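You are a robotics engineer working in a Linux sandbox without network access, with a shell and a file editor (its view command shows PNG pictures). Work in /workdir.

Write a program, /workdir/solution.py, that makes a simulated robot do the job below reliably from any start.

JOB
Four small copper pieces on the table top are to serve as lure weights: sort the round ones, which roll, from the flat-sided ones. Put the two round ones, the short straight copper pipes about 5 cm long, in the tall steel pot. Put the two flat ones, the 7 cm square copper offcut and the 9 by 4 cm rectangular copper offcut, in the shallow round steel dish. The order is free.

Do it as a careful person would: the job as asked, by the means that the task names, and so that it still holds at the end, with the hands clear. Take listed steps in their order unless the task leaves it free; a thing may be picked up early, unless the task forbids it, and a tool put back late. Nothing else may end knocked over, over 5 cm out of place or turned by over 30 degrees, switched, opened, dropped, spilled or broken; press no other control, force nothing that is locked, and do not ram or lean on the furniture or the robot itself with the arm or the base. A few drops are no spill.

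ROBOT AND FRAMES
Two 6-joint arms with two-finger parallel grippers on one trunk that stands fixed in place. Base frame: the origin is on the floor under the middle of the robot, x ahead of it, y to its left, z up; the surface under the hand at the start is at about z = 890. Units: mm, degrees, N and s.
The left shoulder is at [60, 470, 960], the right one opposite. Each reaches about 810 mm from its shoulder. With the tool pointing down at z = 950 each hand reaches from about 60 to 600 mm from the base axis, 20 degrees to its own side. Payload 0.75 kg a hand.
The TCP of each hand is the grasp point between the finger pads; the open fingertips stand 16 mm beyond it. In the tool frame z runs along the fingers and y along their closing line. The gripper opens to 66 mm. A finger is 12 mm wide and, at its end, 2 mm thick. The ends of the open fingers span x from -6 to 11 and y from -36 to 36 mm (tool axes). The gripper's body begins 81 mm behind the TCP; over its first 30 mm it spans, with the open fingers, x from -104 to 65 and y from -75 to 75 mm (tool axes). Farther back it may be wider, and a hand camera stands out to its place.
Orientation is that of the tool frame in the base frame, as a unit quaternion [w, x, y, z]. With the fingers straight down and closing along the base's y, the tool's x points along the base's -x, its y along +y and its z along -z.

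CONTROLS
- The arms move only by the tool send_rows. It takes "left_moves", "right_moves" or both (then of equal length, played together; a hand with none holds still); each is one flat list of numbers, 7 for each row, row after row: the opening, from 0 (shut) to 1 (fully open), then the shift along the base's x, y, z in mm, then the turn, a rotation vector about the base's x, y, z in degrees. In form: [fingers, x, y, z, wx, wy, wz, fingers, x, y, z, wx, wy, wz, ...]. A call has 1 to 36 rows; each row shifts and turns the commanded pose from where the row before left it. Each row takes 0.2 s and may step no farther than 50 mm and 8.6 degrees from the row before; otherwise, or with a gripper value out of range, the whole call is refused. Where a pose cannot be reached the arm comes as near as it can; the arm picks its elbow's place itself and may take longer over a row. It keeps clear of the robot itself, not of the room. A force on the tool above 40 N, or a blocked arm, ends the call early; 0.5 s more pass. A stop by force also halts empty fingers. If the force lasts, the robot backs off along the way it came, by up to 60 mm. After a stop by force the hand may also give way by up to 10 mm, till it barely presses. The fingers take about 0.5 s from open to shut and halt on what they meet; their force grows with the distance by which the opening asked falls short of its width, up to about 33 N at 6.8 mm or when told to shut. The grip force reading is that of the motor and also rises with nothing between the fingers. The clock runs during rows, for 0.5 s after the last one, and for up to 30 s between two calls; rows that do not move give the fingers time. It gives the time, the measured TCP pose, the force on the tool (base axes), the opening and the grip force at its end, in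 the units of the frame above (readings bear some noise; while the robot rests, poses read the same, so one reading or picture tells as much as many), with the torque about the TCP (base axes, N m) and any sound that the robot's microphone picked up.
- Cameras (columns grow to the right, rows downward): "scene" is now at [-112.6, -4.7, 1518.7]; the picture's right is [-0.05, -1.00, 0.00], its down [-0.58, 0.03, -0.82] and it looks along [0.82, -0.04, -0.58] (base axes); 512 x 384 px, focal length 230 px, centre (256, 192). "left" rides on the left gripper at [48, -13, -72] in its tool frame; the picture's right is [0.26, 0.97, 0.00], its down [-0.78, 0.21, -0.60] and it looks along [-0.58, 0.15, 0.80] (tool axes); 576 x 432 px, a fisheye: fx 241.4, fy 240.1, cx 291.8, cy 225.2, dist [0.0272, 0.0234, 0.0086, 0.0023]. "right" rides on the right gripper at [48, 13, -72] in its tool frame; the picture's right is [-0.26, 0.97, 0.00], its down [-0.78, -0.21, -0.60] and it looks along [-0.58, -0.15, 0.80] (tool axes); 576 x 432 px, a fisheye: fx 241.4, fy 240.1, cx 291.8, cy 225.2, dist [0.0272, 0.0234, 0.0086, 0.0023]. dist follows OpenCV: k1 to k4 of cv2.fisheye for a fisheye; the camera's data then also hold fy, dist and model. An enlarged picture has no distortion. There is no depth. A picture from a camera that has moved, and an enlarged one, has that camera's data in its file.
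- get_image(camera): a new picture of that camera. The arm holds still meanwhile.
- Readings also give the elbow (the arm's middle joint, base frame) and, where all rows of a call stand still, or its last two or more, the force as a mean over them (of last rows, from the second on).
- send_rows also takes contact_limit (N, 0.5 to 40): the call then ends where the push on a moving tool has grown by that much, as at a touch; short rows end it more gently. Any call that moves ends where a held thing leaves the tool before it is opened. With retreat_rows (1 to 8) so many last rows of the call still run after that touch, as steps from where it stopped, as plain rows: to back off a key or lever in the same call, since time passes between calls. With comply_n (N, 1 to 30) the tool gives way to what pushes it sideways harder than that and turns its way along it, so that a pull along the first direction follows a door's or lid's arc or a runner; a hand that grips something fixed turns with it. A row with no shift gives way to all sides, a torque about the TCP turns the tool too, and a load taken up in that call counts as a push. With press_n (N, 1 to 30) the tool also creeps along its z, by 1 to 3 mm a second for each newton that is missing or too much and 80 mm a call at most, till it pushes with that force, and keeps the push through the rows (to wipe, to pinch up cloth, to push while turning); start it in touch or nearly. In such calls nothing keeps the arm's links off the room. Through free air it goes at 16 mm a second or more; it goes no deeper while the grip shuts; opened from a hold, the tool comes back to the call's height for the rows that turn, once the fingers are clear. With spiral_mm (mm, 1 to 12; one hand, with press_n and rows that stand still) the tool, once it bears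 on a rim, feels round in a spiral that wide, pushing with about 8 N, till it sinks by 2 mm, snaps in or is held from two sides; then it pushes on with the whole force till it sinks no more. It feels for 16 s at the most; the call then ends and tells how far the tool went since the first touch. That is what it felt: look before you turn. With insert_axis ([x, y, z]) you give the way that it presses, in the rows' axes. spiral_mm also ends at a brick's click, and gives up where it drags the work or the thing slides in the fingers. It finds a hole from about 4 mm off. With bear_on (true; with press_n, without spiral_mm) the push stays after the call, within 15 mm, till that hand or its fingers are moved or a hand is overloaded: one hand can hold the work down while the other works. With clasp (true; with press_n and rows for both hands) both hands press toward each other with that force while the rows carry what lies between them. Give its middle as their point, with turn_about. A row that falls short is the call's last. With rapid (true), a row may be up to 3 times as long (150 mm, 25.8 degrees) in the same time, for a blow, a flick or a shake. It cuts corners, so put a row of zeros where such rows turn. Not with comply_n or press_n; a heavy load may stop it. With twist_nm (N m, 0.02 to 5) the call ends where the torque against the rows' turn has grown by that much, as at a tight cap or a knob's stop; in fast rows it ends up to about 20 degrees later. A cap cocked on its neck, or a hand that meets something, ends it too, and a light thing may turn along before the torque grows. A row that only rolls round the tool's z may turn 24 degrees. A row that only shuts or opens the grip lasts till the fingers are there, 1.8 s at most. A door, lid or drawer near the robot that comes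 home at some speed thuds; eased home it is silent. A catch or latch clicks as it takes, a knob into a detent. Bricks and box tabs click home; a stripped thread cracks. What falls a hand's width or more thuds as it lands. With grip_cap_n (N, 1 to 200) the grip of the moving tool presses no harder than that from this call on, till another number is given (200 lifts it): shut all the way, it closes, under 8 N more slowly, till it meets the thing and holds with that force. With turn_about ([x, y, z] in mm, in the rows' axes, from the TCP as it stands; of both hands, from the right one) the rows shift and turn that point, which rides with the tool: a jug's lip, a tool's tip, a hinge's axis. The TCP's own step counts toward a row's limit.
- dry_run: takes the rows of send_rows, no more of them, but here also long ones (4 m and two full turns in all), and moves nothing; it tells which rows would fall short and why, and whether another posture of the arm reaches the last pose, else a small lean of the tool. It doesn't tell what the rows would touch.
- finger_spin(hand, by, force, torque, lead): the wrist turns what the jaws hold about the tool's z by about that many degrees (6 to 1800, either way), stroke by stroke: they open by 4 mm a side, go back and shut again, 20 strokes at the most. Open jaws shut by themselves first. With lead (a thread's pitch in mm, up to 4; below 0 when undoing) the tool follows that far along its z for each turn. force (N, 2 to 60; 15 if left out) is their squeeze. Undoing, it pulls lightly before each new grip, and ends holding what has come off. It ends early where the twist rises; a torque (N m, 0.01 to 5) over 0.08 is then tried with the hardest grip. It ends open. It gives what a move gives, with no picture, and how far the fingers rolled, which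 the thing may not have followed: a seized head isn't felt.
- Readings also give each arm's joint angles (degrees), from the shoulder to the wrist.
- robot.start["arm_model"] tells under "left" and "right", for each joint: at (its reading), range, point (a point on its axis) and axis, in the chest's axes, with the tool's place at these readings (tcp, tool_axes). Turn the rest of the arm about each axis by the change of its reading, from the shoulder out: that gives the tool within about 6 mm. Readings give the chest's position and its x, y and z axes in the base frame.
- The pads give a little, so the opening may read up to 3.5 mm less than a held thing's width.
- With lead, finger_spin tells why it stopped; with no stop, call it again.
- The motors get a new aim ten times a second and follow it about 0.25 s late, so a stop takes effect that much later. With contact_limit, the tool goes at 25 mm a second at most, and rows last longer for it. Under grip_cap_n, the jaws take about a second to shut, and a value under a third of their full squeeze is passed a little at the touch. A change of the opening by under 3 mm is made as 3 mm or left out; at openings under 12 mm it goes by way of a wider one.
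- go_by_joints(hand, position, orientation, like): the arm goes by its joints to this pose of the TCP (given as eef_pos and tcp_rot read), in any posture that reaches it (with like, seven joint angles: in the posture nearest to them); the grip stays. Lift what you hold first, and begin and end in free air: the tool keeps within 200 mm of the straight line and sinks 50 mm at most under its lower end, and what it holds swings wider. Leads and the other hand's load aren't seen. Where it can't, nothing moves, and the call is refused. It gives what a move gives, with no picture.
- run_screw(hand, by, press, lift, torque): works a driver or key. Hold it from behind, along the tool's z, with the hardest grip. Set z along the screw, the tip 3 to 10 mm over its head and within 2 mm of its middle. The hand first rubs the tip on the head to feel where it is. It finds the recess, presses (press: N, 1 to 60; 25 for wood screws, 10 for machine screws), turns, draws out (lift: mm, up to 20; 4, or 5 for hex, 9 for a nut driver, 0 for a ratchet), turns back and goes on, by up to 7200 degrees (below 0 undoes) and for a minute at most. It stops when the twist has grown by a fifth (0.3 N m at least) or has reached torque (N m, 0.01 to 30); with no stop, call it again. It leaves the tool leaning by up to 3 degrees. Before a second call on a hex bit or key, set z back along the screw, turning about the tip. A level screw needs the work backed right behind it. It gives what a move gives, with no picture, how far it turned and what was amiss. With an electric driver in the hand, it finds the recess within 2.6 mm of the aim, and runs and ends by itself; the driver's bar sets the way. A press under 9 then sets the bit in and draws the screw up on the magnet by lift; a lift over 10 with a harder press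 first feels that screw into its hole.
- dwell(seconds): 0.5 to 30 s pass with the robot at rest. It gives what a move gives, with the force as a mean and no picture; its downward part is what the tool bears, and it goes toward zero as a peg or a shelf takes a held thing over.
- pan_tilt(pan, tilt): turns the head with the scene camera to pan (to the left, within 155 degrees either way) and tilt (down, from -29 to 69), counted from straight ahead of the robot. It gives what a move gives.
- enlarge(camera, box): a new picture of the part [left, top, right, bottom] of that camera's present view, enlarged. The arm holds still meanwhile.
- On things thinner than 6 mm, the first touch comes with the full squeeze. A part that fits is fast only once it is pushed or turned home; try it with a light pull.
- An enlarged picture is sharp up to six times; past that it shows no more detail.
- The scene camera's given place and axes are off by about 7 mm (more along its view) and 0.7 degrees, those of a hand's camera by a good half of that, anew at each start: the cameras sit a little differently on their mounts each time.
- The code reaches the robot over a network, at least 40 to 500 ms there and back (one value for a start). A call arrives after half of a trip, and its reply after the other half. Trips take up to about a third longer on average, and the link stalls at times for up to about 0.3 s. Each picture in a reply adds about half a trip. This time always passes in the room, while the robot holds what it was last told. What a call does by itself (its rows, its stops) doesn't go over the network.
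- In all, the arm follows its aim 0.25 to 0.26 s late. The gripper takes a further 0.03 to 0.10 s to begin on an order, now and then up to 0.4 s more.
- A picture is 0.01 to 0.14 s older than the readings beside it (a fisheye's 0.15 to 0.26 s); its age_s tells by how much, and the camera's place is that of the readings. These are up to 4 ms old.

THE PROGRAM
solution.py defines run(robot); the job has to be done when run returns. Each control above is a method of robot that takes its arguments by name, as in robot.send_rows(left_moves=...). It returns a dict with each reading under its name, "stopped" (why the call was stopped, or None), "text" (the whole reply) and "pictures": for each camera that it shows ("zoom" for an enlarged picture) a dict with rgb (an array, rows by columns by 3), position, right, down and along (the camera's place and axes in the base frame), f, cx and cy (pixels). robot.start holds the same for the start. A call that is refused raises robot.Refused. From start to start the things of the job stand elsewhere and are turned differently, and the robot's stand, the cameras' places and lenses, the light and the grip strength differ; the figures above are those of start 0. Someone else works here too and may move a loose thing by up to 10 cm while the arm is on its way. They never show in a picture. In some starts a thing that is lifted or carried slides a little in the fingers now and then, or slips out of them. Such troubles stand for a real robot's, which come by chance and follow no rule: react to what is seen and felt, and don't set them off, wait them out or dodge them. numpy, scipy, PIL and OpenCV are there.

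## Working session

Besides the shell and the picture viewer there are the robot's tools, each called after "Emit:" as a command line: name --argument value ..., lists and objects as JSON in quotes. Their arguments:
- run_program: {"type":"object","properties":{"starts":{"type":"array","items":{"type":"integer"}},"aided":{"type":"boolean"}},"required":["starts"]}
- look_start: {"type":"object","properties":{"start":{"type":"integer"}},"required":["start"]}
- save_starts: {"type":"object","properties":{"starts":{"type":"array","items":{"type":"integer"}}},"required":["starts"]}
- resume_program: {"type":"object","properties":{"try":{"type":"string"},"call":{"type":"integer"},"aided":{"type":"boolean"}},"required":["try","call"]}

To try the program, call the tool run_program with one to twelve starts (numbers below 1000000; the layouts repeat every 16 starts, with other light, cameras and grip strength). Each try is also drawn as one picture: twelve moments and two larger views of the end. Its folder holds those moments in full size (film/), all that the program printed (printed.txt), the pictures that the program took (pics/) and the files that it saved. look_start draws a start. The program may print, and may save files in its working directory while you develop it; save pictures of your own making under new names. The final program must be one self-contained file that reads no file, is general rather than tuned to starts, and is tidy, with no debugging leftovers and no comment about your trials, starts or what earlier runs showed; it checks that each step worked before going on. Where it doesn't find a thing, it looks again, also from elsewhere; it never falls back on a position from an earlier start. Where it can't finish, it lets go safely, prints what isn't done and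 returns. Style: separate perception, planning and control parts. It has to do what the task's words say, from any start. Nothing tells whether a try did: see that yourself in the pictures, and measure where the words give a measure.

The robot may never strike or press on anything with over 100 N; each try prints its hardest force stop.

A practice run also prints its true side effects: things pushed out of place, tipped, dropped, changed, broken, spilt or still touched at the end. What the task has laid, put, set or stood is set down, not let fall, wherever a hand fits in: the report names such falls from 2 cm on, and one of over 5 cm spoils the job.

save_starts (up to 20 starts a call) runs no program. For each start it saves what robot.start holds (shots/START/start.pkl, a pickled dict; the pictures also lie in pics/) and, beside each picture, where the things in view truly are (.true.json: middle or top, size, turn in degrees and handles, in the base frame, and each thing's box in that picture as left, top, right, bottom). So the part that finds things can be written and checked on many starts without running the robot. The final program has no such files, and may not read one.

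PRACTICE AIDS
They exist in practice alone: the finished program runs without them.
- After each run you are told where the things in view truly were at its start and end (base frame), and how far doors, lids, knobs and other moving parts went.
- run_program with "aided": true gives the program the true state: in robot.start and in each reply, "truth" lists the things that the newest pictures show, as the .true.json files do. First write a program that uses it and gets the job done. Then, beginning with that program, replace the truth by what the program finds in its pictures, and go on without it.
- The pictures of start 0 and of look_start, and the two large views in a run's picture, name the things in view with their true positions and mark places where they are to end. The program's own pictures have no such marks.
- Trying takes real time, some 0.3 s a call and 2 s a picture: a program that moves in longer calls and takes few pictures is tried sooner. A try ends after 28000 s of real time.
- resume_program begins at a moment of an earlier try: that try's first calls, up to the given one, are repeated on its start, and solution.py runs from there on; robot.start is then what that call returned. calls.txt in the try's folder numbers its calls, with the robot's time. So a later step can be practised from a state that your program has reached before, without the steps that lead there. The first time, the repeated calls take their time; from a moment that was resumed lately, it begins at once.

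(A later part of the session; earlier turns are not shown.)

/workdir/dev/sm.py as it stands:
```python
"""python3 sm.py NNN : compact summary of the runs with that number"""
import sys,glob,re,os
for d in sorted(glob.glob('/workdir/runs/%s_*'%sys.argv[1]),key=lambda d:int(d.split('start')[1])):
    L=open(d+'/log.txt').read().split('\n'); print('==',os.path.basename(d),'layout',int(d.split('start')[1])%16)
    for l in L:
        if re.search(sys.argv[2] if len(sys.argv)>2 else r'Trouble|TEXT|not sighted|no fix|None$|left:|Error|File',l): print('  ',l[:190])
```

Emit:
run_program --starts '[1600,1601,1602,1603,1604,1605,1606,1607,1608,1609,1610,1611]'

```text
start 1600: the program ran to its end; ended at 400 s after 202 calls; force stops 0; side effects: none; picture: runs/025_start1600/film.png
truly, at the start (base frame, mm): short copper pipe middle [413.0, 125.0, 930.0], turned -162.0 degrees; steel quench pot middle [614.0, -32.0, 948.0], turned -146.0 degrees; short copper pipe middle [363.0, 8.0, 930.0], turned 77.0 degrees; copper offcut middle [363.0, 18.0, 922.0], turned 167.0 degrees; dish top [430.0, -176.0, 904.0], turned -90.0 degrees; copper offcut middle [404.0, 120.0, 922.0], turned -162.0 degrees; firebrick middle [390.0, 44.0, 906.0], turned -90.0 degrees; steel parts dish middle [430.0, -176.0, 911.0], turned -90.0 degrees
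truly, at the end (base frame, mm): steel quench pot middle [614.0, -32.0, 948.0], turned -146.0 degrees; copper offcut middle [440.0, -173.0, 904.0], turned -170.0 degrees; dish top [430.0, -176.0, 904.0], turned -90.0 degrees; copper offcut middle [443.0, -172.0, 905.0], turned 98.0 degrees; wooden mallet middle [410.0, -396.0, 920.0], turned -86.0 degrees; steel parts dish middle [430.0, -176.0, 911.0], turned -90.0 degrees; first bend of the curved copper strip middle [603.0, 422.0, 890.0], turned to 0.0 degrees (shut 0.0, open 70.0); second bend of the curved copper strip middle [604.0, 377.0, 890.0], turned to 0.0 degrees (shut 0.0, open 70.0); third bend of the curved copper strip middle [608.0, 331.0, 890.0], turned to 0.0 degrees (shut 0.0, open 70.0); curved copper strip middle [614.0, 286.0, 890.0], turned -90.0 degrees; firebrick middle [390.0, 44.0, 906.0], turned -90.0 degrees; fourth bend of the curved copper strip middle [624.0, 242.0, 890.0], turned to 0.0 degrees (shut 0.0, open 70.0)
truly, parts that move: first bend of the curved copper strip turns from 0 (shut) to 70 (open) degrees: 0 at the start, 0 to 0 on the way, 0 at the end; second bend of the curved copper strip turns from 0 (shut) to 70 (open) degrees: 0 at the start, 0 to 0 on the way, 0 at the end; third bend of the curved copper strip turns from 0 (shut) to 70 (open) degrees: 0 at the start, 0 to 0 on the way, 0 at the end; fourth bend of the curved copper strip turns from 0 (shut) to 70 (open) degrees: 0 at the start, 0 to 0 on the way, 0 at the end; sixth bend of the curved copper strip turns from 0 (shut) to 70 (open) degrees: 0 at the start, 0 to 0 on the way, 0 at the end; fifth bend of the curved copper strip turns from 0 (shut) to 70 (open) degrees: 0 at the start, 0 to 0 on the way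, 0 at the end; twelfth bend of the large copper sheet turns from 0 (shut) to 45 (open) degrees: -0 at the start, -0 to -0 on the way, -0 at the end
Trouble: the hand does not get to its place
Done: both pipes are in the pot and both offcuts in the dish.

start 1601: the program ran to its end; ended at 349 s after 174 calls; force stops 0; side effects: none; picture: runs/025_start1601/film.png
truly, at the start (base frame, mm): short copper pipe middle [356.0, 114.0, 930.0], turned -132.0 degrees; steel quench pot middle [581.0, 5.0, 948.0], turned -93.0 degrees; short copper pipe middle [354.0, 9.0, 930.0], turned -111.0 degrees; copper offcut middle [352.0, -1.0, 922.0], turned -21.0 degrees; dish top [415.0, -130.0, 904.0], turned -90.0 degrees; copper offcut middle [351.0, 105.0, 922.0], turned -132.0 degrees; firebrick middle [375.0, 90.0, 906.0], turned -90.0 degrees; steel parts dish middle [415.0, -130.0, 911.0], turned -90.0 degrees; wooden mallet middle [395.0, -350.0, 920.0], turned -86.0 degrees
truly, at the end (base frame, mm): steel quench pot middle [581.0, 5.0, 948.0], turned -93.0 degrees; copper offcut middle [428.0, -125.0, 904.0], turned 5.0 degrees; dish top [415.0, -130.0, 904.0], turned -90.0 degrees; copper offcut middle [424.0, -124.0, 905.0], turned -26.0 degrees; wooden mallet middle [395.0, -350.0, 920.0], turned -86.0 degrees; first bend of the curved copper strip middle [553.0, 422.0, 890.0], turned to 0.0 degrees (shut 0.0, open 70.0); second bend of the curved copper strip middle [554.0, 377.0, 890.0], turned to 0.0 degrees (shut 0.0, open 70.0); third bend of the curved copper strip middle [558.0, 331.0, 890.0], turned to 0.0 degrees (shut 0.0, open 70.0); steel parts dish middle [415.0, -130.0, 911.0], turned -90.0 degrees; curved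 copper strip middle [564.0, 285.0, 890.0], turned -90.0 degrees; firebrick middle [375.0, 90.0, 906.0], turned -90.0 degrees; fourth bend of the curved copper strip middle [574.0, 242.0, 890.0], turned to 0.0 degrees (shut 0.0, open 70.0); red igniter button middle [653.0, -602.0, 1233.0], slid to -0.0 (shut 0.0, open 4.0); fifth bend of the curved copper strip middle [586.0, 198.0, 890.0], turned to 0.0 degrees (shut 0.0, open 70.0)
truly, parts that move: first bend of the curved copper strip turns from 0 (shut) to 70 (open) degrees: 0 at the start, 0 to 0 on the way, 0 at the end; second bend of the curved copper strip turns from 0 (shut) to 70 (open) degrees: 0 at the start, 0 to 0 on the way, 0 at the end; third bend of the curved copper strip turns from 0 (shut) to 70 (open) degrees: 0 at the start, 0 to 0 on the way, 0 at the end; fourth bend of the curved copper strip turns from 0 (shut) to 70 (open) degrees: 0 at the start, 0 to 0 on the way, 0 at the end; fifth bend of the curved copper strip turns from 0 (shut) to 70 (open) degrees: 0 at the start, 0 to 0 on the way, 0 at the end; sixth bend of the curved copper strip turns from 0 (shut) to 70 (open) degrees: 0 at the start, 0 to 0 on the way, 0 at the end; red igniter button slides from 0 (shut) to 4 (open) mm: -0 at the start, -0 to -0 on the way, -0 at the end
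Done: both pipes are in the pot and both offcuts in the dish.

start 1602: the program ran to its end; ended at 291 s after 136 calls; force stops 0; side effects: none; picture: runs/025_start1602/film.png
truly, at the start (base frame, mm): short copper pipe middle [340.0, 100.0, 930.0], turned -78.0 degrees; steel quench pot middle [539.0, 112.0, 948.0], turned -14.0 degrees; short copper pipe middle [341.0, 7.0, 930.0], turned -103.0 degrees; copper offcut middle [341.0, -3.0, 922.0], turned -13.0 degrees; dish top [398.0, -130.0, 904.0], turned -90.0 degrees; copper offcut middle [344.0, 91.0, 922.0], turned -78.0 degrees; wooden mallet middle [378.0, -350.0, 920.0], turned -86.0 degrees; firebrick middle [358.0, 90.0, 906.0], turned -90.0 degrees; steel parts dish middle [398.0, -130.0, 911.0], turned -90.0 degrees; red igniter button middle [703.0, -602.0, 1233.0], slid to -0.0 (shut 0.0, open 4.0)
truly, at the end (base frame, mm): steel quench pot middle [539.0, 112.0, 948.0], turned -14.0 degrees; copper offcut middle [412.0, -127.0, 904.0], turned 6.0 degrees; dish top [398.0, -130.0, 904.0], turned -90.0 degrees; copper offcut middle [404.0, -114.0, 906.0], turned -29.0 degrees; wooden mallet middle [378.0, -350.0, 920.0], turned -86.0 degrees; steel parts dish middle [398.0, -130.0, 911.0], turned -90.0 degrees; first bend of the curved copper strip middle [603.0, 422.0, 890.0], turned to 0.0 degrees (shut 0.0, open 70.0); firebrick middle [358.0, 90.0, 906.0], turned -90.0 degrees; second bend of the curved copper strip middle [604.0, 377.0, 890.0], turned to 0.0 degrees (shut 0.0, open 70.0); third bend of the curved copper strip middle [608.0, 331.0, 890.0], turned to 0.0 degrees (shut 0.0, open 70.0); curved copper strip middle [614.0, 286.0, 890.0],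 turned -90.0 degrees; fourth bend of the curved copper strip middle [624.0, 242.0, 890.0], turned to 0.0 degrees (shut 0.0, open 70.0)
truly, parts that move: red igniter button slides from 0 (shut) to 4 (open) mm: -0 at the start, -0 to -0 on the way, -0 at the end; first bend of the curved copper strip turns from 0 (shut) to 70 (open) degrees: 0 at the start, 0 to 0 on the way, 0 at the end; second bend of the curved copper strip turns from 0 (shut) to 70 (open) degrees: 0 at the start, 0 to 0 on the way, 0 at the end; third bend of the curved copper strip turns from 0 (shut) to 70 (open) degrees: 0 at the start, 0 to 0 on the way, 0 at the end; fourth bend of the curved copper strip turns from 0 (shut) to 70 (open) degrees: 0 at the start, 0 to 0 on the way, 0 at the end; fifth bend of the curved copper strip turns from 0 (shut) to 70 (open) degrees: 0 at the start, 0 to 0 on the way, 0 at the end; sixth bend of the curved copper strip turns from 0 (shut) to 70 (open) degrees: 0 at the start, 0 to 0 on the way, 0 at the end
Done: both pipes are in the pot and both offcuts in the dish.

start 1603: the program ran to its end; ended at 316 s after 138 calls; force stops 0; side effects: none; picture: runs/025_start1603/film.png
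truly, at the start (base frame, mm): short copper pipe middle [302.0, 73.0, 930.0], turned -19.0 degrees; steel quench pot middle [538.0, -54.0, 948.0], turned 23.0 degrees; short copper pipe middle [341.0, -90.0, 930.0], turned 114.0 degrees; copper offcut middle [335.0, -82.0, 922.0], turned -156.0 degrees; dish top [380.0, -232.0, 904.0], turned -90.0 degrees; copper offcut middle [312.0, 72.0, 922.0], turned -19.0 degrees; firebrick middle [340.0, -12.0, 906.0], turned -90.0 degrees; steel parts dish middle [380.0, -232.0, 911.0], turned -90.0 degrees; first bend of the curved copper strip middle [553.0, 372.0, 890.0], turned to 0.0 degrees (shut 0.0, open 70.0); second bend of the curved copper strip middle [554.0, 327.0, 890.0], turned to 0.0 degrees (shut 0.0, open 70.0); third bend of the curved copper strip middle [558.0, 281.0, 890.0], turned to 0.0 degrees (shut 0.0, open 70.0)
truly, at the end (base frame, mm): steel quench pot middle [538.0, -54.0, 948.0], turned 23.0 degrees; copper offcut middle [389.0, -231.0, 905.0], turned -164.0 degrees; dish top [380.0, -232.0, 904.0], turned -90.0 degrees; copper offcut middle [394.0, -230.0, 904.0], turned -2.0 degrees; wooden mallet middle [360.0, -452.0, 920.0], turned -86.0 degrees; steel parts dish middle [380.0, -232.0, 911.0], turned -90.0 degrees; first bend of the curved copper strip middle [553.0, 372.0, 890.0], turned to 0.0 degrees (shut 0.0, open 70.0); second bend of the curved copper strip middle [554.0, 327.0, 890.0], turned to 0.0 degrees (shut 0.0, open 70.0); third bend of the curved copper strip middle [558.0, 281.0, 890.0], turned to 0.0 degrees (shut 0.0, open 70.0); curved copper strip middle [564.0, 235.0, 890.0], turned -90.0 degrees; fourth bend of the curved copper strip middle [574.0, 192.0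, 890.0], turned to 0.0 degrees (shut 0.0, open 70.0); firebrick middle [340.0, -12.0, 906.0], turned -90.0 degrees
truly, parts that move: first bend of the curved copper strip turns from 0 (shut) to 70 (open) degrees: 0 at the start, 0 to 0 on the way, 0 at the end; second bend of the curved copper strip turns from 0 (shut) to 70 (open) degrees: 0 at the start, 0 to 0 on the way, 0 at the end; third bend of the curved copper strip turns from 0 (shut) to 70 (open) degrees: 0 at the start, 0 to 0 on the way, 0 at the end; fourth bend of the curved copper strip turns from 0 (shut) to 70 (open) degrees: 0 at the start, 0 to 0 on the way, 0 at the end; fifth bend of the curved copper strip turns from 0 (shut) to 70 (open) degrees: 0 at the start, 0 to 0 on the way, 0 at the end; sixth bend of the curved copper strip turns from 0 (shut) to 70 (open) degrees: 0 at the start, 0 to 0 on the way, 0 at the end
Done: both pipes are in the pot and both offcuts in the dish.

start 1604: the program ran to its end; ended at 401 s after 176 calls; force stops 0; side effects: none; picture: runs/025_start1604/film.png
truly, at the start (base frame, mm): short copper pipe middle [307.0, 122.0, 930.0], turned 32.0 degrees; steel quench pot middle [608.0, 151.0, 948.0], turned 82.0 degrees; short copper pipe middle [355.0, 21.0, 930.0], turned 169.0 degrees; copper offcut middle [345.0, 21.0, 922.0], turned -101.0 degrees; dish top [380.0, -118.0, 904.0], turned -90.0 degrees; copper offcut middle [314.0, 129.0, 922.0], turned 32.0 degrees; wooden mallet middle [360.0, -338.0, 920.0], turned -86.0 degrees; firebrick middle [340.0, 102.0, 906.0], turned -90.0 degrees; red igniter button middle [653.0, -452.0, 1233.0], slid to -0.0 (shut 0.0, open 4.0); torch gas valve middle [679.0, -525.0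, 1181.0], turned to 0.0 degrees (shut 0.0, open 180.0); propane torch middle [655.0, -457.0, 1071.0], turned -160.0 degrees; steel parts dish middle [380.0, -118.0, 911.0], turned -90.0 degrees; sixth bend of the curved copper strip middle [600.0, 305.0, 890.0], turned to 0.0 degrees (shut 0.0, open 70.0); fifth bend of the curved copper strip middle [586.0, 348.0, 890.0], turned to 0.0 degrees (shut 0.0, open 70.0)
truly, at the end (base frame, mm): steel quench pot middle [608.0, 151.0, 948.0], turned 82.0 degrees; copper offcut middle [388.0, -115.0, 904.0], turned -147.0 degrees; dish top [380.0, -118.0, 904.0], turned -90.0 degrees; copper offcut middle [391.0, -114.0, 905.0], turned 13.0 degrees; wooden mallet middle [360.0, -338.0, 920.0], turned -86.0 degrees; curved copper strip middle [564.0, 436.0, 890.0], turned -90.0 degrees; third bend of the curved copper strip middle [558.0, 481.0, 890.0], turned to 0.0 degrees (shut 0.0, open 70.0); fourth bend of the curved copper strip middle [574.0, 392.0, 890.0], turned to 0.0 degrees (shut 0.0, open 70.0); red igniter button middle [653.0, -452.0, 1233.0], slid to -0.0 (shut 0.0, open 4.0); second bend of the curved copper strip middle [554.0, 527.0, 890.0], turned to 0.0 degrees (shut 0.0, open 70.0); firebrick middle [340.0, 102.0, 906.0], turned -90.0 degrees; steel parts dish middle [380.0, -118.0, 911.0], turned -90.0 degrees; fifth bend of the curved copper strip middle [586.0, 348.0, 890.0], turned to 0.0 degrees (shut 0.0, open 70.0); first bend of the curved copper strip middle [553.0, 572.0, 890.0], turned to 0.0 degrees (shut 0.0, open 70.0); propane torch middle [655.0, -457.0, 1071.0], turned -160.0 degrees; sixth bend of the curved copper strip middle [600.0, 305.0, 890.0], turned to 0.0 degrees (shut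 0.0, open 70.0)
truly, parts that move: red igniter button slides from 0 (shut) to 4 (open) mm: -0 at the start, -0 to -0 on the way, -0 at the end; torch gas valve turns from 0 (shut) to 180 (open) degrees: 0 at the start, 0 to 0 on the way, 0 at the end; sixth bend of the curved copper strip turns from 0 (shut) to 70 (open) degrees: 0 at the start, 0 to 0 on the way, 0 at the end; fifth bend of the curved copper strip turns from 0 (shut) to 70 (open) degrees: 0 at the start, 0 to 0 on the way, 0 at the end; third bend of the curved copper strip turns from 0 (shut) to 70 (open) degrees: 0 at the start, 0 to 0 on the way, 0 at the end; fourth bend of the curved copper strip turns from 0 (shut) to 70 (open) degrees: 0 at the start, 0 to 0 on the way, 0 at the end; second bend of the curved copper strip turns from 0 (shut) to 70 (open) degrees: 0 at the start, 0 to 0 on the way, 0 at the end; first bend of the curved copper strip turns from 0 (shut) to 70 (open) degrees: 0 at the start, 0 to 0 on the way, 0 at the end
Done: both pipes are in the pot and both offcuts in the dish.

start 1605: the program ran to its end; ended at 320 s after 155 calls; force stops 0; side effects: none; picture: runs/025_start1605/film.png
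truly, at the start (base frame, mm): short copper pipe middle [340.0, 95.0, 930.0], turned -121.0 degrees; steel quench pot middle [514.0, 76.0, 948.0], turned -87.0 degrees; short copper pipe middle [327.0, -8.0, 930.0], turned -76.0 degrees; copper offcut middle [332.0, -17.0, 922.0], turned 14.0 degrees; dish top [366.0, -180.0, 904.0], turned -90.0 degrees; copper offcut middle [337.0, 85.0, 922.0], turned -121.0 degrees; wooden mallet middle [346.0, -400.0, 920.0], turned -86.0 degrees; firebrick middle [326.0, 40.0, 906.0], turned -90.0 degrees; steel parts dish middle [366.0, -180.0, 911.0], turned -90.0 degrees; red igniter button middle [703.0, -652.0, 1233.0], slid to -0.0 (shut 0.0, open 4.0)
truly, at the end (base frame, mm): steel quench pot middle [514.0, 76.0, 948.0], turned -87.0 degrees; copper offcut middle [378.0, -173.0, 904.0], turned 37.0 degrees; dish top [366.0, -180.0, 904.0], turned -90.0 degrees; copper offcut middle [373.0, -168.0, 909.0], turned -20.0 degrees; wooden mallet middle [346.0, -400.0, 920.0], turned -86.0 degrees; steel parts dish middle [366.0, -180.0, 911.0], turned -90.0 degrees; first bend of the curved copper strip middle [603.0, 372.0, 890.0], turned to 0.0 degrees (shut 0.0, open 70.0); second bend of the curved copper strip middle [604.0, 327.0, 890.0], turned to 0.0 degrees (shut 0.0, open 70.0); third bend of the curved copper strip middle [608.0, 281.0, 890.0], turned to 0.0 degrees (shut 0.0, open 70.0); firebrick middle [326.0, 40.0, 906.0], turned -90.0 degrees; curved copper strip middle [614.0, 236.0, 890.0], turned -90.0 degrees
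truly, parts that move: red igniter button slides from 0 (shut) to 4 (open) mm: -0 at the start, -0 to -0 on the way, -0 at the end; first bend of the curved copper strip turns from 0 (shut) to 70 (open) degrees: 0 at the start, 0 to 0 on the way, 0 at the end; second bend of the curved copper strip turns from 0 (shut) to 70 (open) degrees: 0 at the start, 0 to 0 on the way, 0 at the end; third bend of the curved copper strip turns from 0 (shut) to 70 (open) degrees: 0 at the start, 0 to 0 on the way, 0 at the end; fifth bend of the curved copper strip turns from 0 (shut) to 70 (open) degrees: 0 at the start, 0 to 0 on the way, 0 at the end; fourth bend of the curved copper strip turns from 0 (shut) to 70 (open) degrees: 0 at the start, 0 to 0 on the way, 0 at the end; sixth bend of the curved copper strip turns from 0 (shut) to 70 (open) degrees: 0 at the start, 0 to 0 on the way, 0 at the end
Done: both pipes are in the pot and both offcuts in the dish.

start 1606: the program ran to its end; ended at 413 s after 172 calls; force stops 0; side effects: none; picture: runs/025_start1606/film.png
truly, at the start (base frame, mm): short copper pipe middle [300.0, 78.0, 930.0], turned -149.0 degrees; steel quench pot middle [505.0, 8.0, 948.0], turned 153.0 degrees; short copper pipe middle [284.0, -32.0, 930.0], turned -162.0 degrees; copper offcut middle [275.0, -37.0, 922.0], turned -72.0 degrees; dish top [349.0, -180.0, 904.0], turned -90.0 degrees; copper offcut middle [293.0, 71.0, 922.0], turned -149.0 degrees; wooden mallet middle [329.0, -400.0, 920.0], turned -86.0 degrees; first bend of the curved copper strip middle [553.0, 372.0, 890.0], turned to 0.0 degrees (shut 0.0, open 70.0); steel parts dish middle [349.0, -180.0, 911.0], turned -90.0 degrees; second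 bend of the curved copper strip middle [554.0, 327.0, 890.0], turned to 0.0 degrees (shut 0.0, open 70.0); third bend of the curved copper strip middle [558.0, 281.0, 890.0], turned to 0.0 degrees (shut 0.0, open 70.0); curved copper strip middle [564.0, 236.0, 890.0], turned -90.0 degrees; propane torch middle [655.0, -657.0, 1071.0], turned -160.0 degrees
truly, at the end (base frame, mm): steel quench pot middle [505.0, 8.0, 948.0], turned 153.0 degrees; copper offcut middle [364.0, -179.0, 904.0], turned -7.0 degrees; dish top [349.0, -180.0, 904.0], turned -90.0 degrees; copper offcut middle [361.0, -182.0, 905.0], turned 121.0 degrees; wooden mallet middle [329.0, -400.0, 920.0], turned -86.0 degrees; steel parts dish middle [349.0, -180.0, 911.0], turned -90.0 degrees; first bend of the curved copper strip middle [553.0, 372.0, 890.0], turned to 0.0 degrees (shut 0.0, open 70.0); second bend of the curved copper strip middle [554.0, 327.0, 890.0], turned to 0.0 degrees (shut 0.0, open 70.0); third bend of the curved copper strip middle [558.0, 281.0, 890.0], turned to 0.0 degrees (shut 0.0, open 70.0); curved copper strip middle [564.0, 236.0, 890.0], turned -90.0 degrees; fourth bend of the curved copper strip middle [574.0, 192.0, 890.0], turned to 0.0 degrees (shut 0.0, open 70.0); firebrick middle [311.0, 37.0, 906.0], turned -90.0 degrees; fifth bend of the curved copper strip middle [586.0, 148.0, 890.0], turned to 0.0 degrees (shut 0.0, open 70.0)
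truly, parts that move: first bend of the curved copper strip turns from 0 (shut) to 70 (open) degrees: 0 at the start, 0 to 0 on the way, 0 at the end; second bend of the curved copper strip turns from 0 (shut) to 70 (open) degrees: 0 at the start, 0 to 0 on the way, 0 at the end; third bend of the curved copper strip turns from 0 (shut) to 70 (open) degrees: 0 at the start, 0 to 0 on the way, 0 at the end; fourth bend of the curved copper strip turns from 0 (shut) to 70 (open) degrees: 0 at the start, 0 to 0 on the way, 0 at the end; fifth bend of the curved copper strip turns from 0 (shut) to 70 (open) degrees: 0 at the start, 0 to 0 on the way, 0 at the end; sixth bend of the curved copper strip turns from 0 (shut) to 70 (open) degrees: 0 at the start, 0 to 0 on the way, 0 at the end
Done: both pipes are in the pot and both offcuts in the dish.

start 1607: the program ran to its end; ended at 380 s after 174 calls; force stops 0; side effects: none; picture: runs/025_start1607/film.png
truly, at the start (base frame, mm): short copper pipe middle [331.0, 112.0, 930.0], turned -116.0 degrees; steel quench pot middle [521.0, -95.0, 948.0], turned -96.0 degrees; short copper pipe middle [282.0, -46.0, 930.0], turned -92.0 degrees; copper offcut middle [284.0, -56.0, 922.0], turned -2.0 degrees; dish top [348.0, -180.0, 904.0], turned -90.0 degrees; copper offcut middle [329.0, 102.0, 922.0], turned -116.0 degrees; steel parts dish middle [348.0, -180.0, 911.0], turned -90.0 degrees; firebrick middle [308.0, 40.0, 906.0], turned -90.0 degrees; wooden mallet middle [328.0, -400.0, 920.0], turned -86.0 degrees; first bend of the curved copper strip middle [553.0, 372.0, 890.0], turned to 0.0 degrees (shut 0.0, open 70.0); second bend of the curved copper strip middle [554.0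, 327.0, 890.0], turned to 0.0 degrees (shut 0.0, open 70.0); third bend of the curved copper strip middle [558.0, 281.0, 890.0], turned to 0.0 degrees (shut 0.0, open 70.0)
truly, at the end (base frame, mm): steel quench pot middle [521.0, -95.0, 948.0], turned -96.0 degrees; copper offcut middle [362.0, -177.0, 904.0], turned 22.0 degrees; dish top [348.0, -180.0, 904.0], turned -90.0 degrees; copper offcut middle [356.0, -167.0, 909.0], turned -32.0 degrees; wooden mallet middle [328.0, -400.0, 920.0], turned -86.0 degrees; steel parts dish middle [348.0, -180.0, 911.0], turned -90.0 degrees; first bend of the curved copper strip middle [553.0, 372.0, 890.0], turned to 0.0 degrees (shut 0.0, open 70.0); second bend of the curved copper strip middle [554.0, 327.0, 890.0], turned to 0.0 degrees (shut 0.0, open 70.0); third bend of the curved copper strip middle [558.0, 281.0, 890.0], turned to 0.0 degrees (shut 0.0, open 70.0); curved copper strip middle [564.0, 235.0, 890.0], turned -90.0 degrees; firebrick middle [308.0, 40.0, 906.0], turned -90.0 degrees; fourth bend of the curved copper strip middle [574.0, 192.0, 890.0], turned to 0.0 degrees (shut 0.0, open 70.0); red igniter button middle [653.0, -652.0, 1233.0], slid to -0.0 (shut 0.0, open 4.0)
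truly, parts that move: first bend of the curved copper strip turns from 0 (shut) to 70 (open) degrees: 0 at the start, 0 to 0 on the way, 0 at the end; second bend of the curved copper strip turns from 0 (shut) to 70 (open) degrees: 0 at the start, 0 to 0 on the way, 0 at the end; third bend of the curved copper strip turns from 0 (shut) to 70 (open) degrees: 0 at the start, 0 to 0 on the way, 0 at the end; fourth bend of the curved copper strip turns from 0 (shut) to 70 (open) degrees: 0 at the start, 0 to 0 on the way, 0 at the end; fifth bend of the curved copper strip turns from 0 (shut) to 70 (open) degrees: 0 at the start, 0 to 0 on the way, 0 at the end; sixth bend of the curved copper strip turns from 0 (shut) to 70 (open) degrees: 0 at the start, 0 to 0 on the way, 0 at the end; red igniter button slides from 0 (shut) to 4 (open) mm: -0 at the start, -0 to -0 on the way, -0 at the end
Done: both pipes are in the pot and both offcuts in the dish.

start 1608: the program ran to its end; ended at 369 s after 175 calls; force stops 0; side effects: none; picture: runs/025_start1608/film.png
truly, at the start (base frame, mm): short copper pipe middle [281.0, 71.0, 930.0], turned -120.0 degrees; steel quench pot middle [456.0, 68.0, 948.0], turned -10.0 degrees; short copper pipe middle [312.0, -47.0, 930.0], turned 145.0 degrees; copper offcut middle [302.0, -43.0, 922.0], turned -125.0 degrees; dish top [343.0, -180.0, 904.0], turned -90.0 degrees; copper offcut middle [278.0, 61.0, 922.0], turned -120.0 degrees; wooden mallet middle [323.0, -400.0, 920.0], turned -86.0 degrees; first bend of the curved copper strip middle [553.0, 372.0, 890.0], turned to 0.0 degrees (shut 0.0, open 70.0); steel parts dish middle [343.0, -180.0, 911.0], turned -90.0 degrees; second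 bend of the curved copper strip middle [554.0, 327.0, 890.0], turned to 0.0 degrees (shut 0.0, open 70.0); red igniter button middle [653.0, -652.0, 1233.0], slid to -0.0 (shut 0.0, open 4.0); third bend of the curved copper strip middle [558.0, 281.0, 890.0], turned to 0.0 degrees (shut 0.0, open 70.0); curved copper strip middle [564.0, 236.0, 890.0], turned -90.0 degrees; propane torch middle [655.0, -657.0, 1071.0], turned -160.0 degrees
truly, at the end (base frame, mm): steel quench pot middle [465.0, 118.0, 948.0], turned -12.0 degrees; copper offcut middle [352.0, -175.0, 904.0], turned -153.0 degrees; dish top [343.0, -180.0, 904.0], turned -90.0 degrees; copper offcut middle [347.0, -157.0, 908.0], turned -35.0 degrees; wooden mallet middle [323.0, -400.0, 920.0], turned -86.0 degrees; steel parts dish middle [343.0, -180.0, 911.0], turned -90.0 degrees; first bend of the curved copper strip middle [553.0, 372.0, 890.0], turned to 0.0 degrees (shut 0.0, open 70.0); second bend of the curved copper strip middle [554.0, 327.0, 890.0], turned to 0.0 degrees (shut 0.0, open 70.0); third bend of the curved copper strip middle [558.0, 281.0, 890.0], turned to 0.0 degrees (shut 0.0, open 70.0); curved copper strip middle [564.0, 236.0, 890.0], turned -90.0 degrees; firebrick middle [303.0, 40.0, 906.0], turned -90.0 degrees
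truly, parts that move: first bend of the curved copper strip turns from 0 (shut) to 70 (open) degrees: 0 at the start, 0 to 0 on the way, 0 at the end; second bend of the curved copper strip turns from 0 (shut) to 70 (open) degrees: 0 at the start, 0 to 0 on the way, 0 at the end; red igniter button slides from 0 (shut) to 4 (open) mm: -0 at the start, -0 to -0 on the way, -0 at the end; third bend of the curved copper strip turns from 0 (shut) to 70 (open) degrees: 0 at the start, 0 to 0 on the way, 0 at the end; fourth bend of the curved copper strip turns from 0 (shut) to 70 (open) degrees: 0 at the start, 0 to 0 on the way, 0 at the end; sixth bend of the curved copper strip turns from 0 (shut) to 70 (open) degrees: 0 at the start, 0 to 0 on the way, 0 at the end; fifth bend of the curved copper strip turns from 0 (shut) to 70 (open) degrees: 0 at the start, 0 to 0 on the way, 0 at the end
Trouble: the pot is not where it was
Done: both pipes are in the pot and both offcuts in the dish.

start 1609: the program ran to its end; ended at 390 s after 160 calls; force stops 0; side effects: none; picture: runs/025_start1609/film.png
truly, at the start (base frame, mm): short copper pipe middle [324.0, 20.0, 930.0], turned 52.0 degrees; steel quench pot middle [556.0, -24.0, 948.0], turned -55.0 degrees; short copper pipe middle [320.0, -70.0, 930.0], turned 127.0 degrees; copper offcut middle [312.0, -63.0, 922.0], turned -143.0 degrees; dish top [380.0, -231.0, 904.0], turned -90.0 degrees; copper offcut middle [328.0, 29.0, 922.0], turned 52.0 degrees; steel parts dish middle [380.0, -231.0, 911.0], turned -90.0 degrees; firebrick middle [340.0, -11.0, 906.0], turned -90.0 degrees; first bend of the curved copper strip middle [553.0, 372.0, 890.0], turned to 0.0 degrees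 (shut 0.0, open 70.0); second bend of the curved copper strip middle [554.0, 327.0, 890.0], turned to 0.0 degrees (shut 0.0, open 70.0); third bend of the curved copper strip middle [558.0, 281.0, 890.0], turned to 0.0 degrees (shut 0.0, open 70.0); wooden mallet middle [360.0, -451.0, 920.0], turned -86.0 degrees
truly, at the end (base frame, mm): steel quench pot middle [556.0, -24.0, 948.0], turned -55.0 degrees; copper offcut middle [390.0, -232.0, 904.0], turned -152.0 degrees; dish top [380.0, -231.0, 904.0], turned -90.0 degrees; copper offcut middle [392.0, -231.0, 905.0], turned 116.0 degrees; wooden mallet middle [360.0, -451.0, 920.0], turned -86.0 degrees; steel parts dish middle [380.0, -231.0, 911.0], turned -90.0 degrees; first bend of the curved copper strip middle [553.0, 372.0, 890.0], turned to 0.0 degrees (shut 0.0, open 70.0); second bend of the curved copper strip middle [554.0, 327.0, 890.0], turned to 0.0 degrees (shut 0.0, open 70.0); third bend of the curved copper strip middle [558.0, 281.0, 890.0], turned to 0.0 degrees (shut 0.0, open 70.0); curved copper strip middle [564.0, 236.0, 890.0], turned -90.0 degrees; fourth bend of the curved copper strip middle [574.0, 192.0, 890.0], turned to 0.0 degrees (shut 0.0, open 70.0); red igniter button middle [653.0, -652.0, 1233.0], slid to -0.0 (shut 0.0, open 4.0)
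truly, parts that move: first bend of the curved copper strip turns from 0 (shut) to 70 (open) degrees: 0 at the start, 0 to 0 on the way, 0 at the end; second bend of the curved copper strip turns from 0 (shut) to 70 (open) degrees: 0 at the start, 0 to 0 on the way, 0 at the end; third bend of the curved copper strip turns from 0 (shut) to 70 (open) degrees: 0 at the start, 0 to 0 on the way, 0 at the end; fourth bend of the curved copper strip turns from 0 (shut) to 70 (open) degrees: 0 at the start, 0 to 0 on the way, 0 at the end; fifth bend of the curved copper strip turns from 0 (shut) to 70 (open) degrees: 0 at the start, 0 to 0 on the way, 0 at the end; sixth bend of the curved copper strip turns from 0 (shut) to 70 (open) degrees: 0 at the start, 0 to 0 on the way, 0 at the end; red igniter button slides from 0 (shut) to 4 (open) mm: -0 at the start, -0 to -0 on the way, -0 at the end
Done: both pipes are in the pot and both offcuts in the dish.

start 1610: the program ran to its end; ended at 317 s after 155 calls; force stops 0; side effects: none; picture: runs/025_start1610/film.png
truly, at the start (base frame, mm): short copper pipe middle [377.0, 147.0, 930.0], turned -159.0 degrees; steel quench pot middle [678.0, 140.0, 948.0], turned -178.0 degrees; short copper pipe middle [388.0, 86.0, 930.0], turned -69.0 degrees; copper offcut middle [394.0, 77.0, 922.0], turned 21.0 degrees; dish top [430.0, -61.0, 904.0], turned -90.0 degrees; copper offcut middle [368.0, 142.0, 922.0], turned -159.0 degrees; wooden mallet middle [410.0, -281.0, 920.0], turned -86.0 degrees; firebrick middle [390.0, 159.0, 906.0], turned -90.0 degrees; steel parts dish middle [430.0, -61.0, 911.0], turned -90.0 degrees; propane torch middle [705.0, -507.0, 1071.0], turned -160.0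 degrees; torch gas valve middle [729.0, -575.0, 1181.0], turned to 0.0 degrees (shut 0.0, open 180.0)
truly, at the end (base frame, mm): steel quench pot middle [678.0, 140.0, 948.0], turned -178.0 degrees; copper offcut middle [444.0, -59.0, 904.0], turned 14.0 degrees; dish top [430.0, -61.0, 904.0], turned -90.0 degrees; copper offcut middle [440.0, -65.0, 905.0], turned 111.0 degrees; wooden mallet middle [410.0, -281.0, 920.0], turned -86.0 degrees; firebrick middle [391.0, 157.0, 906.0], turned -90.0 degrees; third bend of the curved copper strip middle [608.0, 431.0, 890.0], turned to 0.0 degrees (shut 0.0, open 70.0); second bend of the curved copper strip middle [604.0, 477.0, 890.0], turned to 0.0 degrees (shut 0.0, open 70.0); curved copper strip middle [614.0, 386.0, 890.0], turned -90.0 degrees; first bend of the curved copper strip middle [603.0, 522.0, 890.0], turned to 0.0 degrees (shut 0.0, open 70.0); fourth bend of the curved copper strip middle [624.0, 342.0, 890.0], turned to 0.0 degrees (shut 0.0, open 70.0); steel parts dish middle [430.0, -61.0, 911.0], turned -90.0 degrees; fifth bend of the curved copper strip middle [636.0, 298.0, 890.0], turned to 0.0 degrees (shut 0.0, open 70.0)
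truly, parts that move: torch gas valve turns from 0 (shut) to 180 (open) degrees: 0 at the start, 0 to 0 on the way, 0 at the end; third bend of the curved copper strip turns from 0 (shut) to 70 (open) degrees: 0 at the start, 0 to 0 on the way, 0 at the end; second bend of the curved copper strip turns from 0 (shut) to 70 (open) degrees: 0 at the start, 0 to 0 on the way, 0 at the end; first bend of the curved copper strip turns from 0 (shut) to 70 (open) degrees: 0 at the start, 0 to 0 on the way, 0 at the end; fourth bend of the curved copper strip turns from 0 (shut) to 70 (open) degrees: 0 at the start, 0 to 0 on the way, 0 at the end; fifth bend of the curved copper strip turns from 0 (shut) to 70 (open) degrees: 0 at the start, 0 to 0 on the way, 0 at the end; sixth bend of the curved copper strip turns from 0 (shut) to 70 (open) degrees: 0 at the start, 0 to 0 on the way, 0 at the end; twelfth bend of the large copper sheet turns from 0 (shut) to 45 (open) degrees: -0 at the start, -0 to -0 on the way, -0 at the end
Done: both pipes are in the pot and both offcuts in the dish.

start 1611: the program ran to its end; ended at 304 s after 149 calls; force stops 0; side effects: none; picture: runs/025_start1611/film.png
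truly, at the start (base frame, mm): short copper pipe middle [378.0, 112.0, 930.0], turned 135.0 degrees; steel quench pot middle [630.0, 130.0, 948.0], turned 92.0 degrees; short copper pipe middle [360.0, 58.0, 930.0], turned -90.0 degrees; copper offcut middle [362.0, 48.0, 922.0], turned 0.0 degrees; dish top [430.0, -102.0, 904.0], turned -90.0 degrees; copper offcut middle [369.0, 118.0, 922.0], turned 135.0 degrees; wooden mallet middle [410.0, -322.0, 920.0], turned -86.0 degrees; firebrick middle [390.0, 118.0, 906.0], turned -90.0 degrees; steel parts dish middle [430.0, -102.0, 911.0], turned -90.0 degrees; propane torch middle [705.0, -507.0, 1071.0], turned -160.0 degrees; torch gas valve middle [729.0, -575.0, 1181.0], turned to 0.0 degrees (shut 0.0, open 180.0)
truly, at the end (base frame, mm): steel quench pot middle [630.0, 130.0, 948.0], turned 92.0 degrees; copper offcut middle [444.0, -93.0, 906.0], turned 23.0 degrees; dish top [430.0, -102.0, 904.0], turned -90.0 degrees; copper offcut middle [443.0, -102.0, 904.0], turned 127.0 degrees; wooden mallet middle [410.0, -322.0, 920.0], turned -86.0 degrees; firebrick middle [389.0, 117.0, 906.0], turned -90.0 degrees; third bend of the curved copper strip middle [608.0, 431.0, 890.0], turned to 0.0 degrees (shut 0.0, open 70.0); curved copper strip middle [614.0, 386.0, 890.0], turned -90.0 degrees; second bend of the curved copper strip middle [604.0, 477.0, 890.0], turned to 0.0 degrees (shut 0.0, open 70.0); fourth bend of the curved copper strip middle [624.0, 342.0, 890.0], turned to 0.0 degrees (shut 0.0, open 70.0); steel parts dish middle [430.0, -102.0, 911.0], turned -90.0 degrees; first bend of the curved copper strip middle [603.0, 522.0, 890.0], turned to 0.0 degrees (shut 0.0, open 70.0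); fifth bend of the curved copper strip middle [636.0, 298.0, 890.0], turned to 0.0 degrees (shut 0.0, open 70.0)
truly, parts that move: torch gas valve turns from 0 (shut) to 180 (open) degrees: 0 at the start, 0 to 0 on the way, 0 at the end; third bend of the curved copper strip turns from 0 (shut) to 70 (open) degrees: 0 at the start, 0 to 0 on the way, 0 at the end; second bend of the curved copper strip turns from 0 (shut) to 70 (open) degrees: 0 at the start, 0 to 0 on the way, 0 at the end; first bend of the curved copper strip turns from 0 (shut) to 70 (open) degrees: 0 at the start, 0 to 0 on the way, 0 at the end; fourth bend of the curved copper strip turns from 0 (shut) to 70 (open) degrees: 0 at the start, 0 to 0 on the way, 0 at the end; fifth bend of the curved copper strip turns from 0 (shut) to 70 (open) degrees: 0 at the start, 0 to 0 on the way, 0 at the end; sixth bend of the curved copper strip turns from 0 (shut) to 70 (open) degrees: 0 at the start, 0 to 0 on the way, 0 at the end
Trouble: the rectangular offcut is not where it was
Done: both pipes are in the pot and both offcuts in the dish.
```

```bash
cd /workdir && ls src dev && cp -r src dev/src_025 && wc -l src/* && python3 dev/sm.py 025 'Trouble|POTVIEW|  pot ' | head -80
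```

```text
dev:
__pycache__
a.png
allr.pkl
build.py
cl.py
d1.py
e1.py
e10.py
e2.py
e3.py
e4.py
e5.py
e6.py
e7.py
e8.py
e9.py
ed.py
exp.py
fp.py
k1.py
k2.py
kp.py
layouts.pkl
lib.py
m0.png
m1.png
m1.py
m2.png
m2.py
m3.png
mont.py
p2.py
p3.py
p4.py
p5.py
p6.py
p7.py
p8.py
ps.py
pt.py
pv.png
pv.py
pv2.py
pv3.py
pv4.py
pv_above0.png
pv_retreat.png
q1.py
q2.py
q3.py
q4.py
q5.py
q6.py
q7.py
reg.py
resumed.py
sh.py
sm.py
src_018
src_022
src_topdrag
st.py
t1.py
t2.py
t3.py
t4.py
t5.py
t6.py
t7.py
x1.py
x2.py
x3.py
x4.py
x5.py
x6.py
x7.py

src:
a_geometry.py
b_outlines.py
c_things.py
d_handeye.py
da_lookout.py
doc.txt
e_kinematics.py
f_planning.py
fa_sheets.py
fb_pushes.py
g_arm.py
h_hand.py
i_job.py
  223 src/a_geometry.py
  181 src/b_outlines.py
  205 src/c_things.py
  127 src/d_handeye.py
  102 src/da_lookout.py
    7 src/doc.txt
  120 src/e_kinematics.py
  246 src/f_planning.py
   91 src/fa_sheets.py
  173 src/fb_pushes.py
  156 src/g_arm.py
  290 src/h_hand.py
  144 src/i_job.py
 2065 total
== 025_start1600 layout 0
    27   POTVIEW 0
    30   POTVIEW 1
    30   pot 0 -> 1
    57   POTVIEW 0
    60   POTVIEW 2
    60   pot 1 -> 2
   168 Trouble: the hand does not get to its place
== 025_start1601 layout 1
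    28   POTVIEW 1
    28   pot 0 -> 1
    49   POTVIEW 2
    49   pot 1 -> 2
== 025_start1602 layout 2
    27   POTVIEW 1
    27   pot 0 -> 1
    48   POTVIEW 2
    48   pot 1 -> 2
== 025_start1603 layout 3
    28   POTVIEW 1
    28   pot 0 -> 1
    49   POTVIEW 2
    49   pot 1 -> 2
== 025_start1604 layout 4
    26   POTVIEW 1
    26   pot 0 -> 1
    49   POTVIEW 2
    49   pot 1 -> 2
== 025_start1605 layout 5
    27   POTVIEW 1
    27   pot 0 -> 1
    50   POTVIEW 2
    50   pot 1 -> 2
== 025_start1606 layout 6
    26   POTVIEW 1
    26   pot 0 -> 1
    47   POTVIEW 2
    47   pot 1 -> 2
== 025_start1607 layout 7
    30   POTVIEW 1
    30   pot 0 -> 1
    57   POTVIEW 0
    60   POTVIEW 2
    60   pot 1 -> 2
== 025_start1608 layout 8
    24 Trouble: the pot is not where it was
    35   POTVIEW 1
    35   pot 0 -> 1
    57   POTVIEW 3
    57   pot 1 -> 2
== 025_start1609 layout 9
    28   POTVIEW 1
    28   pot 0 -> 1
    56   POTVIEW 1
    59   POTVIEW 2
    59   pot 1 -> 2
== 025_start1610 layout 10
    28   POTVIEW 1
    28   pot 0 -> 1
    50   POTVIEW 1
    53   POTVIEW 2
    53   pot 1 -> 2
== 025_start1611 layout 11
    27   POTVIEW 1
    27   pot 0 -> 1
    48   POTVIEW 2
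    48   pot 1 -> 2
    56 Trouble: the rectangular offcut is not where it was
```

```bash
cd /workdir && cat dev/build.py && cat src/doc.txt && ls -d */ | head -50
```

```text
"""python3 dev/build.py [final]: joins src into solution.py; `final` drops the log lines."""
import glob,sys,ast
DOC=open('/workdir/src/doc.txt').read()
body=''.join(open(f).read().rstrip('\n')+'\n\n\n' for f in sorted(glob.glob('/workdir/src/[a-z]*_*.py'))).rstrip('\n')+'\n'
if 'final' in sys.argv:
    lines=body.split('\n'); drop=set()
    for n in ast.walk(ast.parse(body)):
        if isinstance(n,ast.Expr) and isinstance(n.value,ast.Call) and getattr(n.value.func,'id','')=='log': drop|=set(range(n.lineno-1,n.end_lineno))
    body='\n'.join(l for i,l in enumerate(lines) if i not in drop); compile(body,'s','exec')
else:
    body+='''

np.set_printoptions(precision=1,suppress=True,linewidth=200)
_L=[None]; _F=open('log.txt','w')
_init=Link.__init__; _call=Link.call
def _i(s,r): _init(s,r); s.n=0; _L[0]=s
def _c(s,name,**k):
    s.n+=1; r=_call(s,name,**k)
    if r.get('stopped') or 'thud' in r.get('text','') or 'sound' in r.get('text',''): log('TEXT',r.get('stopped'),'|',[l for l in r['text'].split(chr(10)) if 'thud' in l or 'sound' in l])
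    return r
Link.__init__=_i; Link.call=_c
def log(*a,keep=None):
    if keep is None: return print("%3d"%_L[0].n,*a,file=_F,flush=True)
    import pickle
    v=keep[0]; pickle.dump((dict(v.__dict__,pose=(v.pose.p,v.pose.R),rgb=v.rgb.astype(np.uint8),blind=v.blind>.5),*keep[1:]),open("keep_%03d_%s.pkl"%(_L[0].n,keep[1]),"wb"))
'''
    for extra in sys.argv[1:]: body+=open(extra).read()
open('/workdir/solution.py','w').write(DOC+body)
"""Sorts four copper pieces: the two pipes into the tall pot, the two flat offcuts into the shallow dish.

The head camera finds the firebrick, the vessels and the pieces by their outlines. Each hand camera finds
its own place against the brick's grain, which corrects the soft arm's readings. Pipes are picked from
above. Sheets are slid over the brick's edge, taken by their faces and laid flat in the dish. The scene is
surveyed anew before every step, and every step is checked.
"""
data/
dev/
pics/
runs/
shots/
src/
start0/
```

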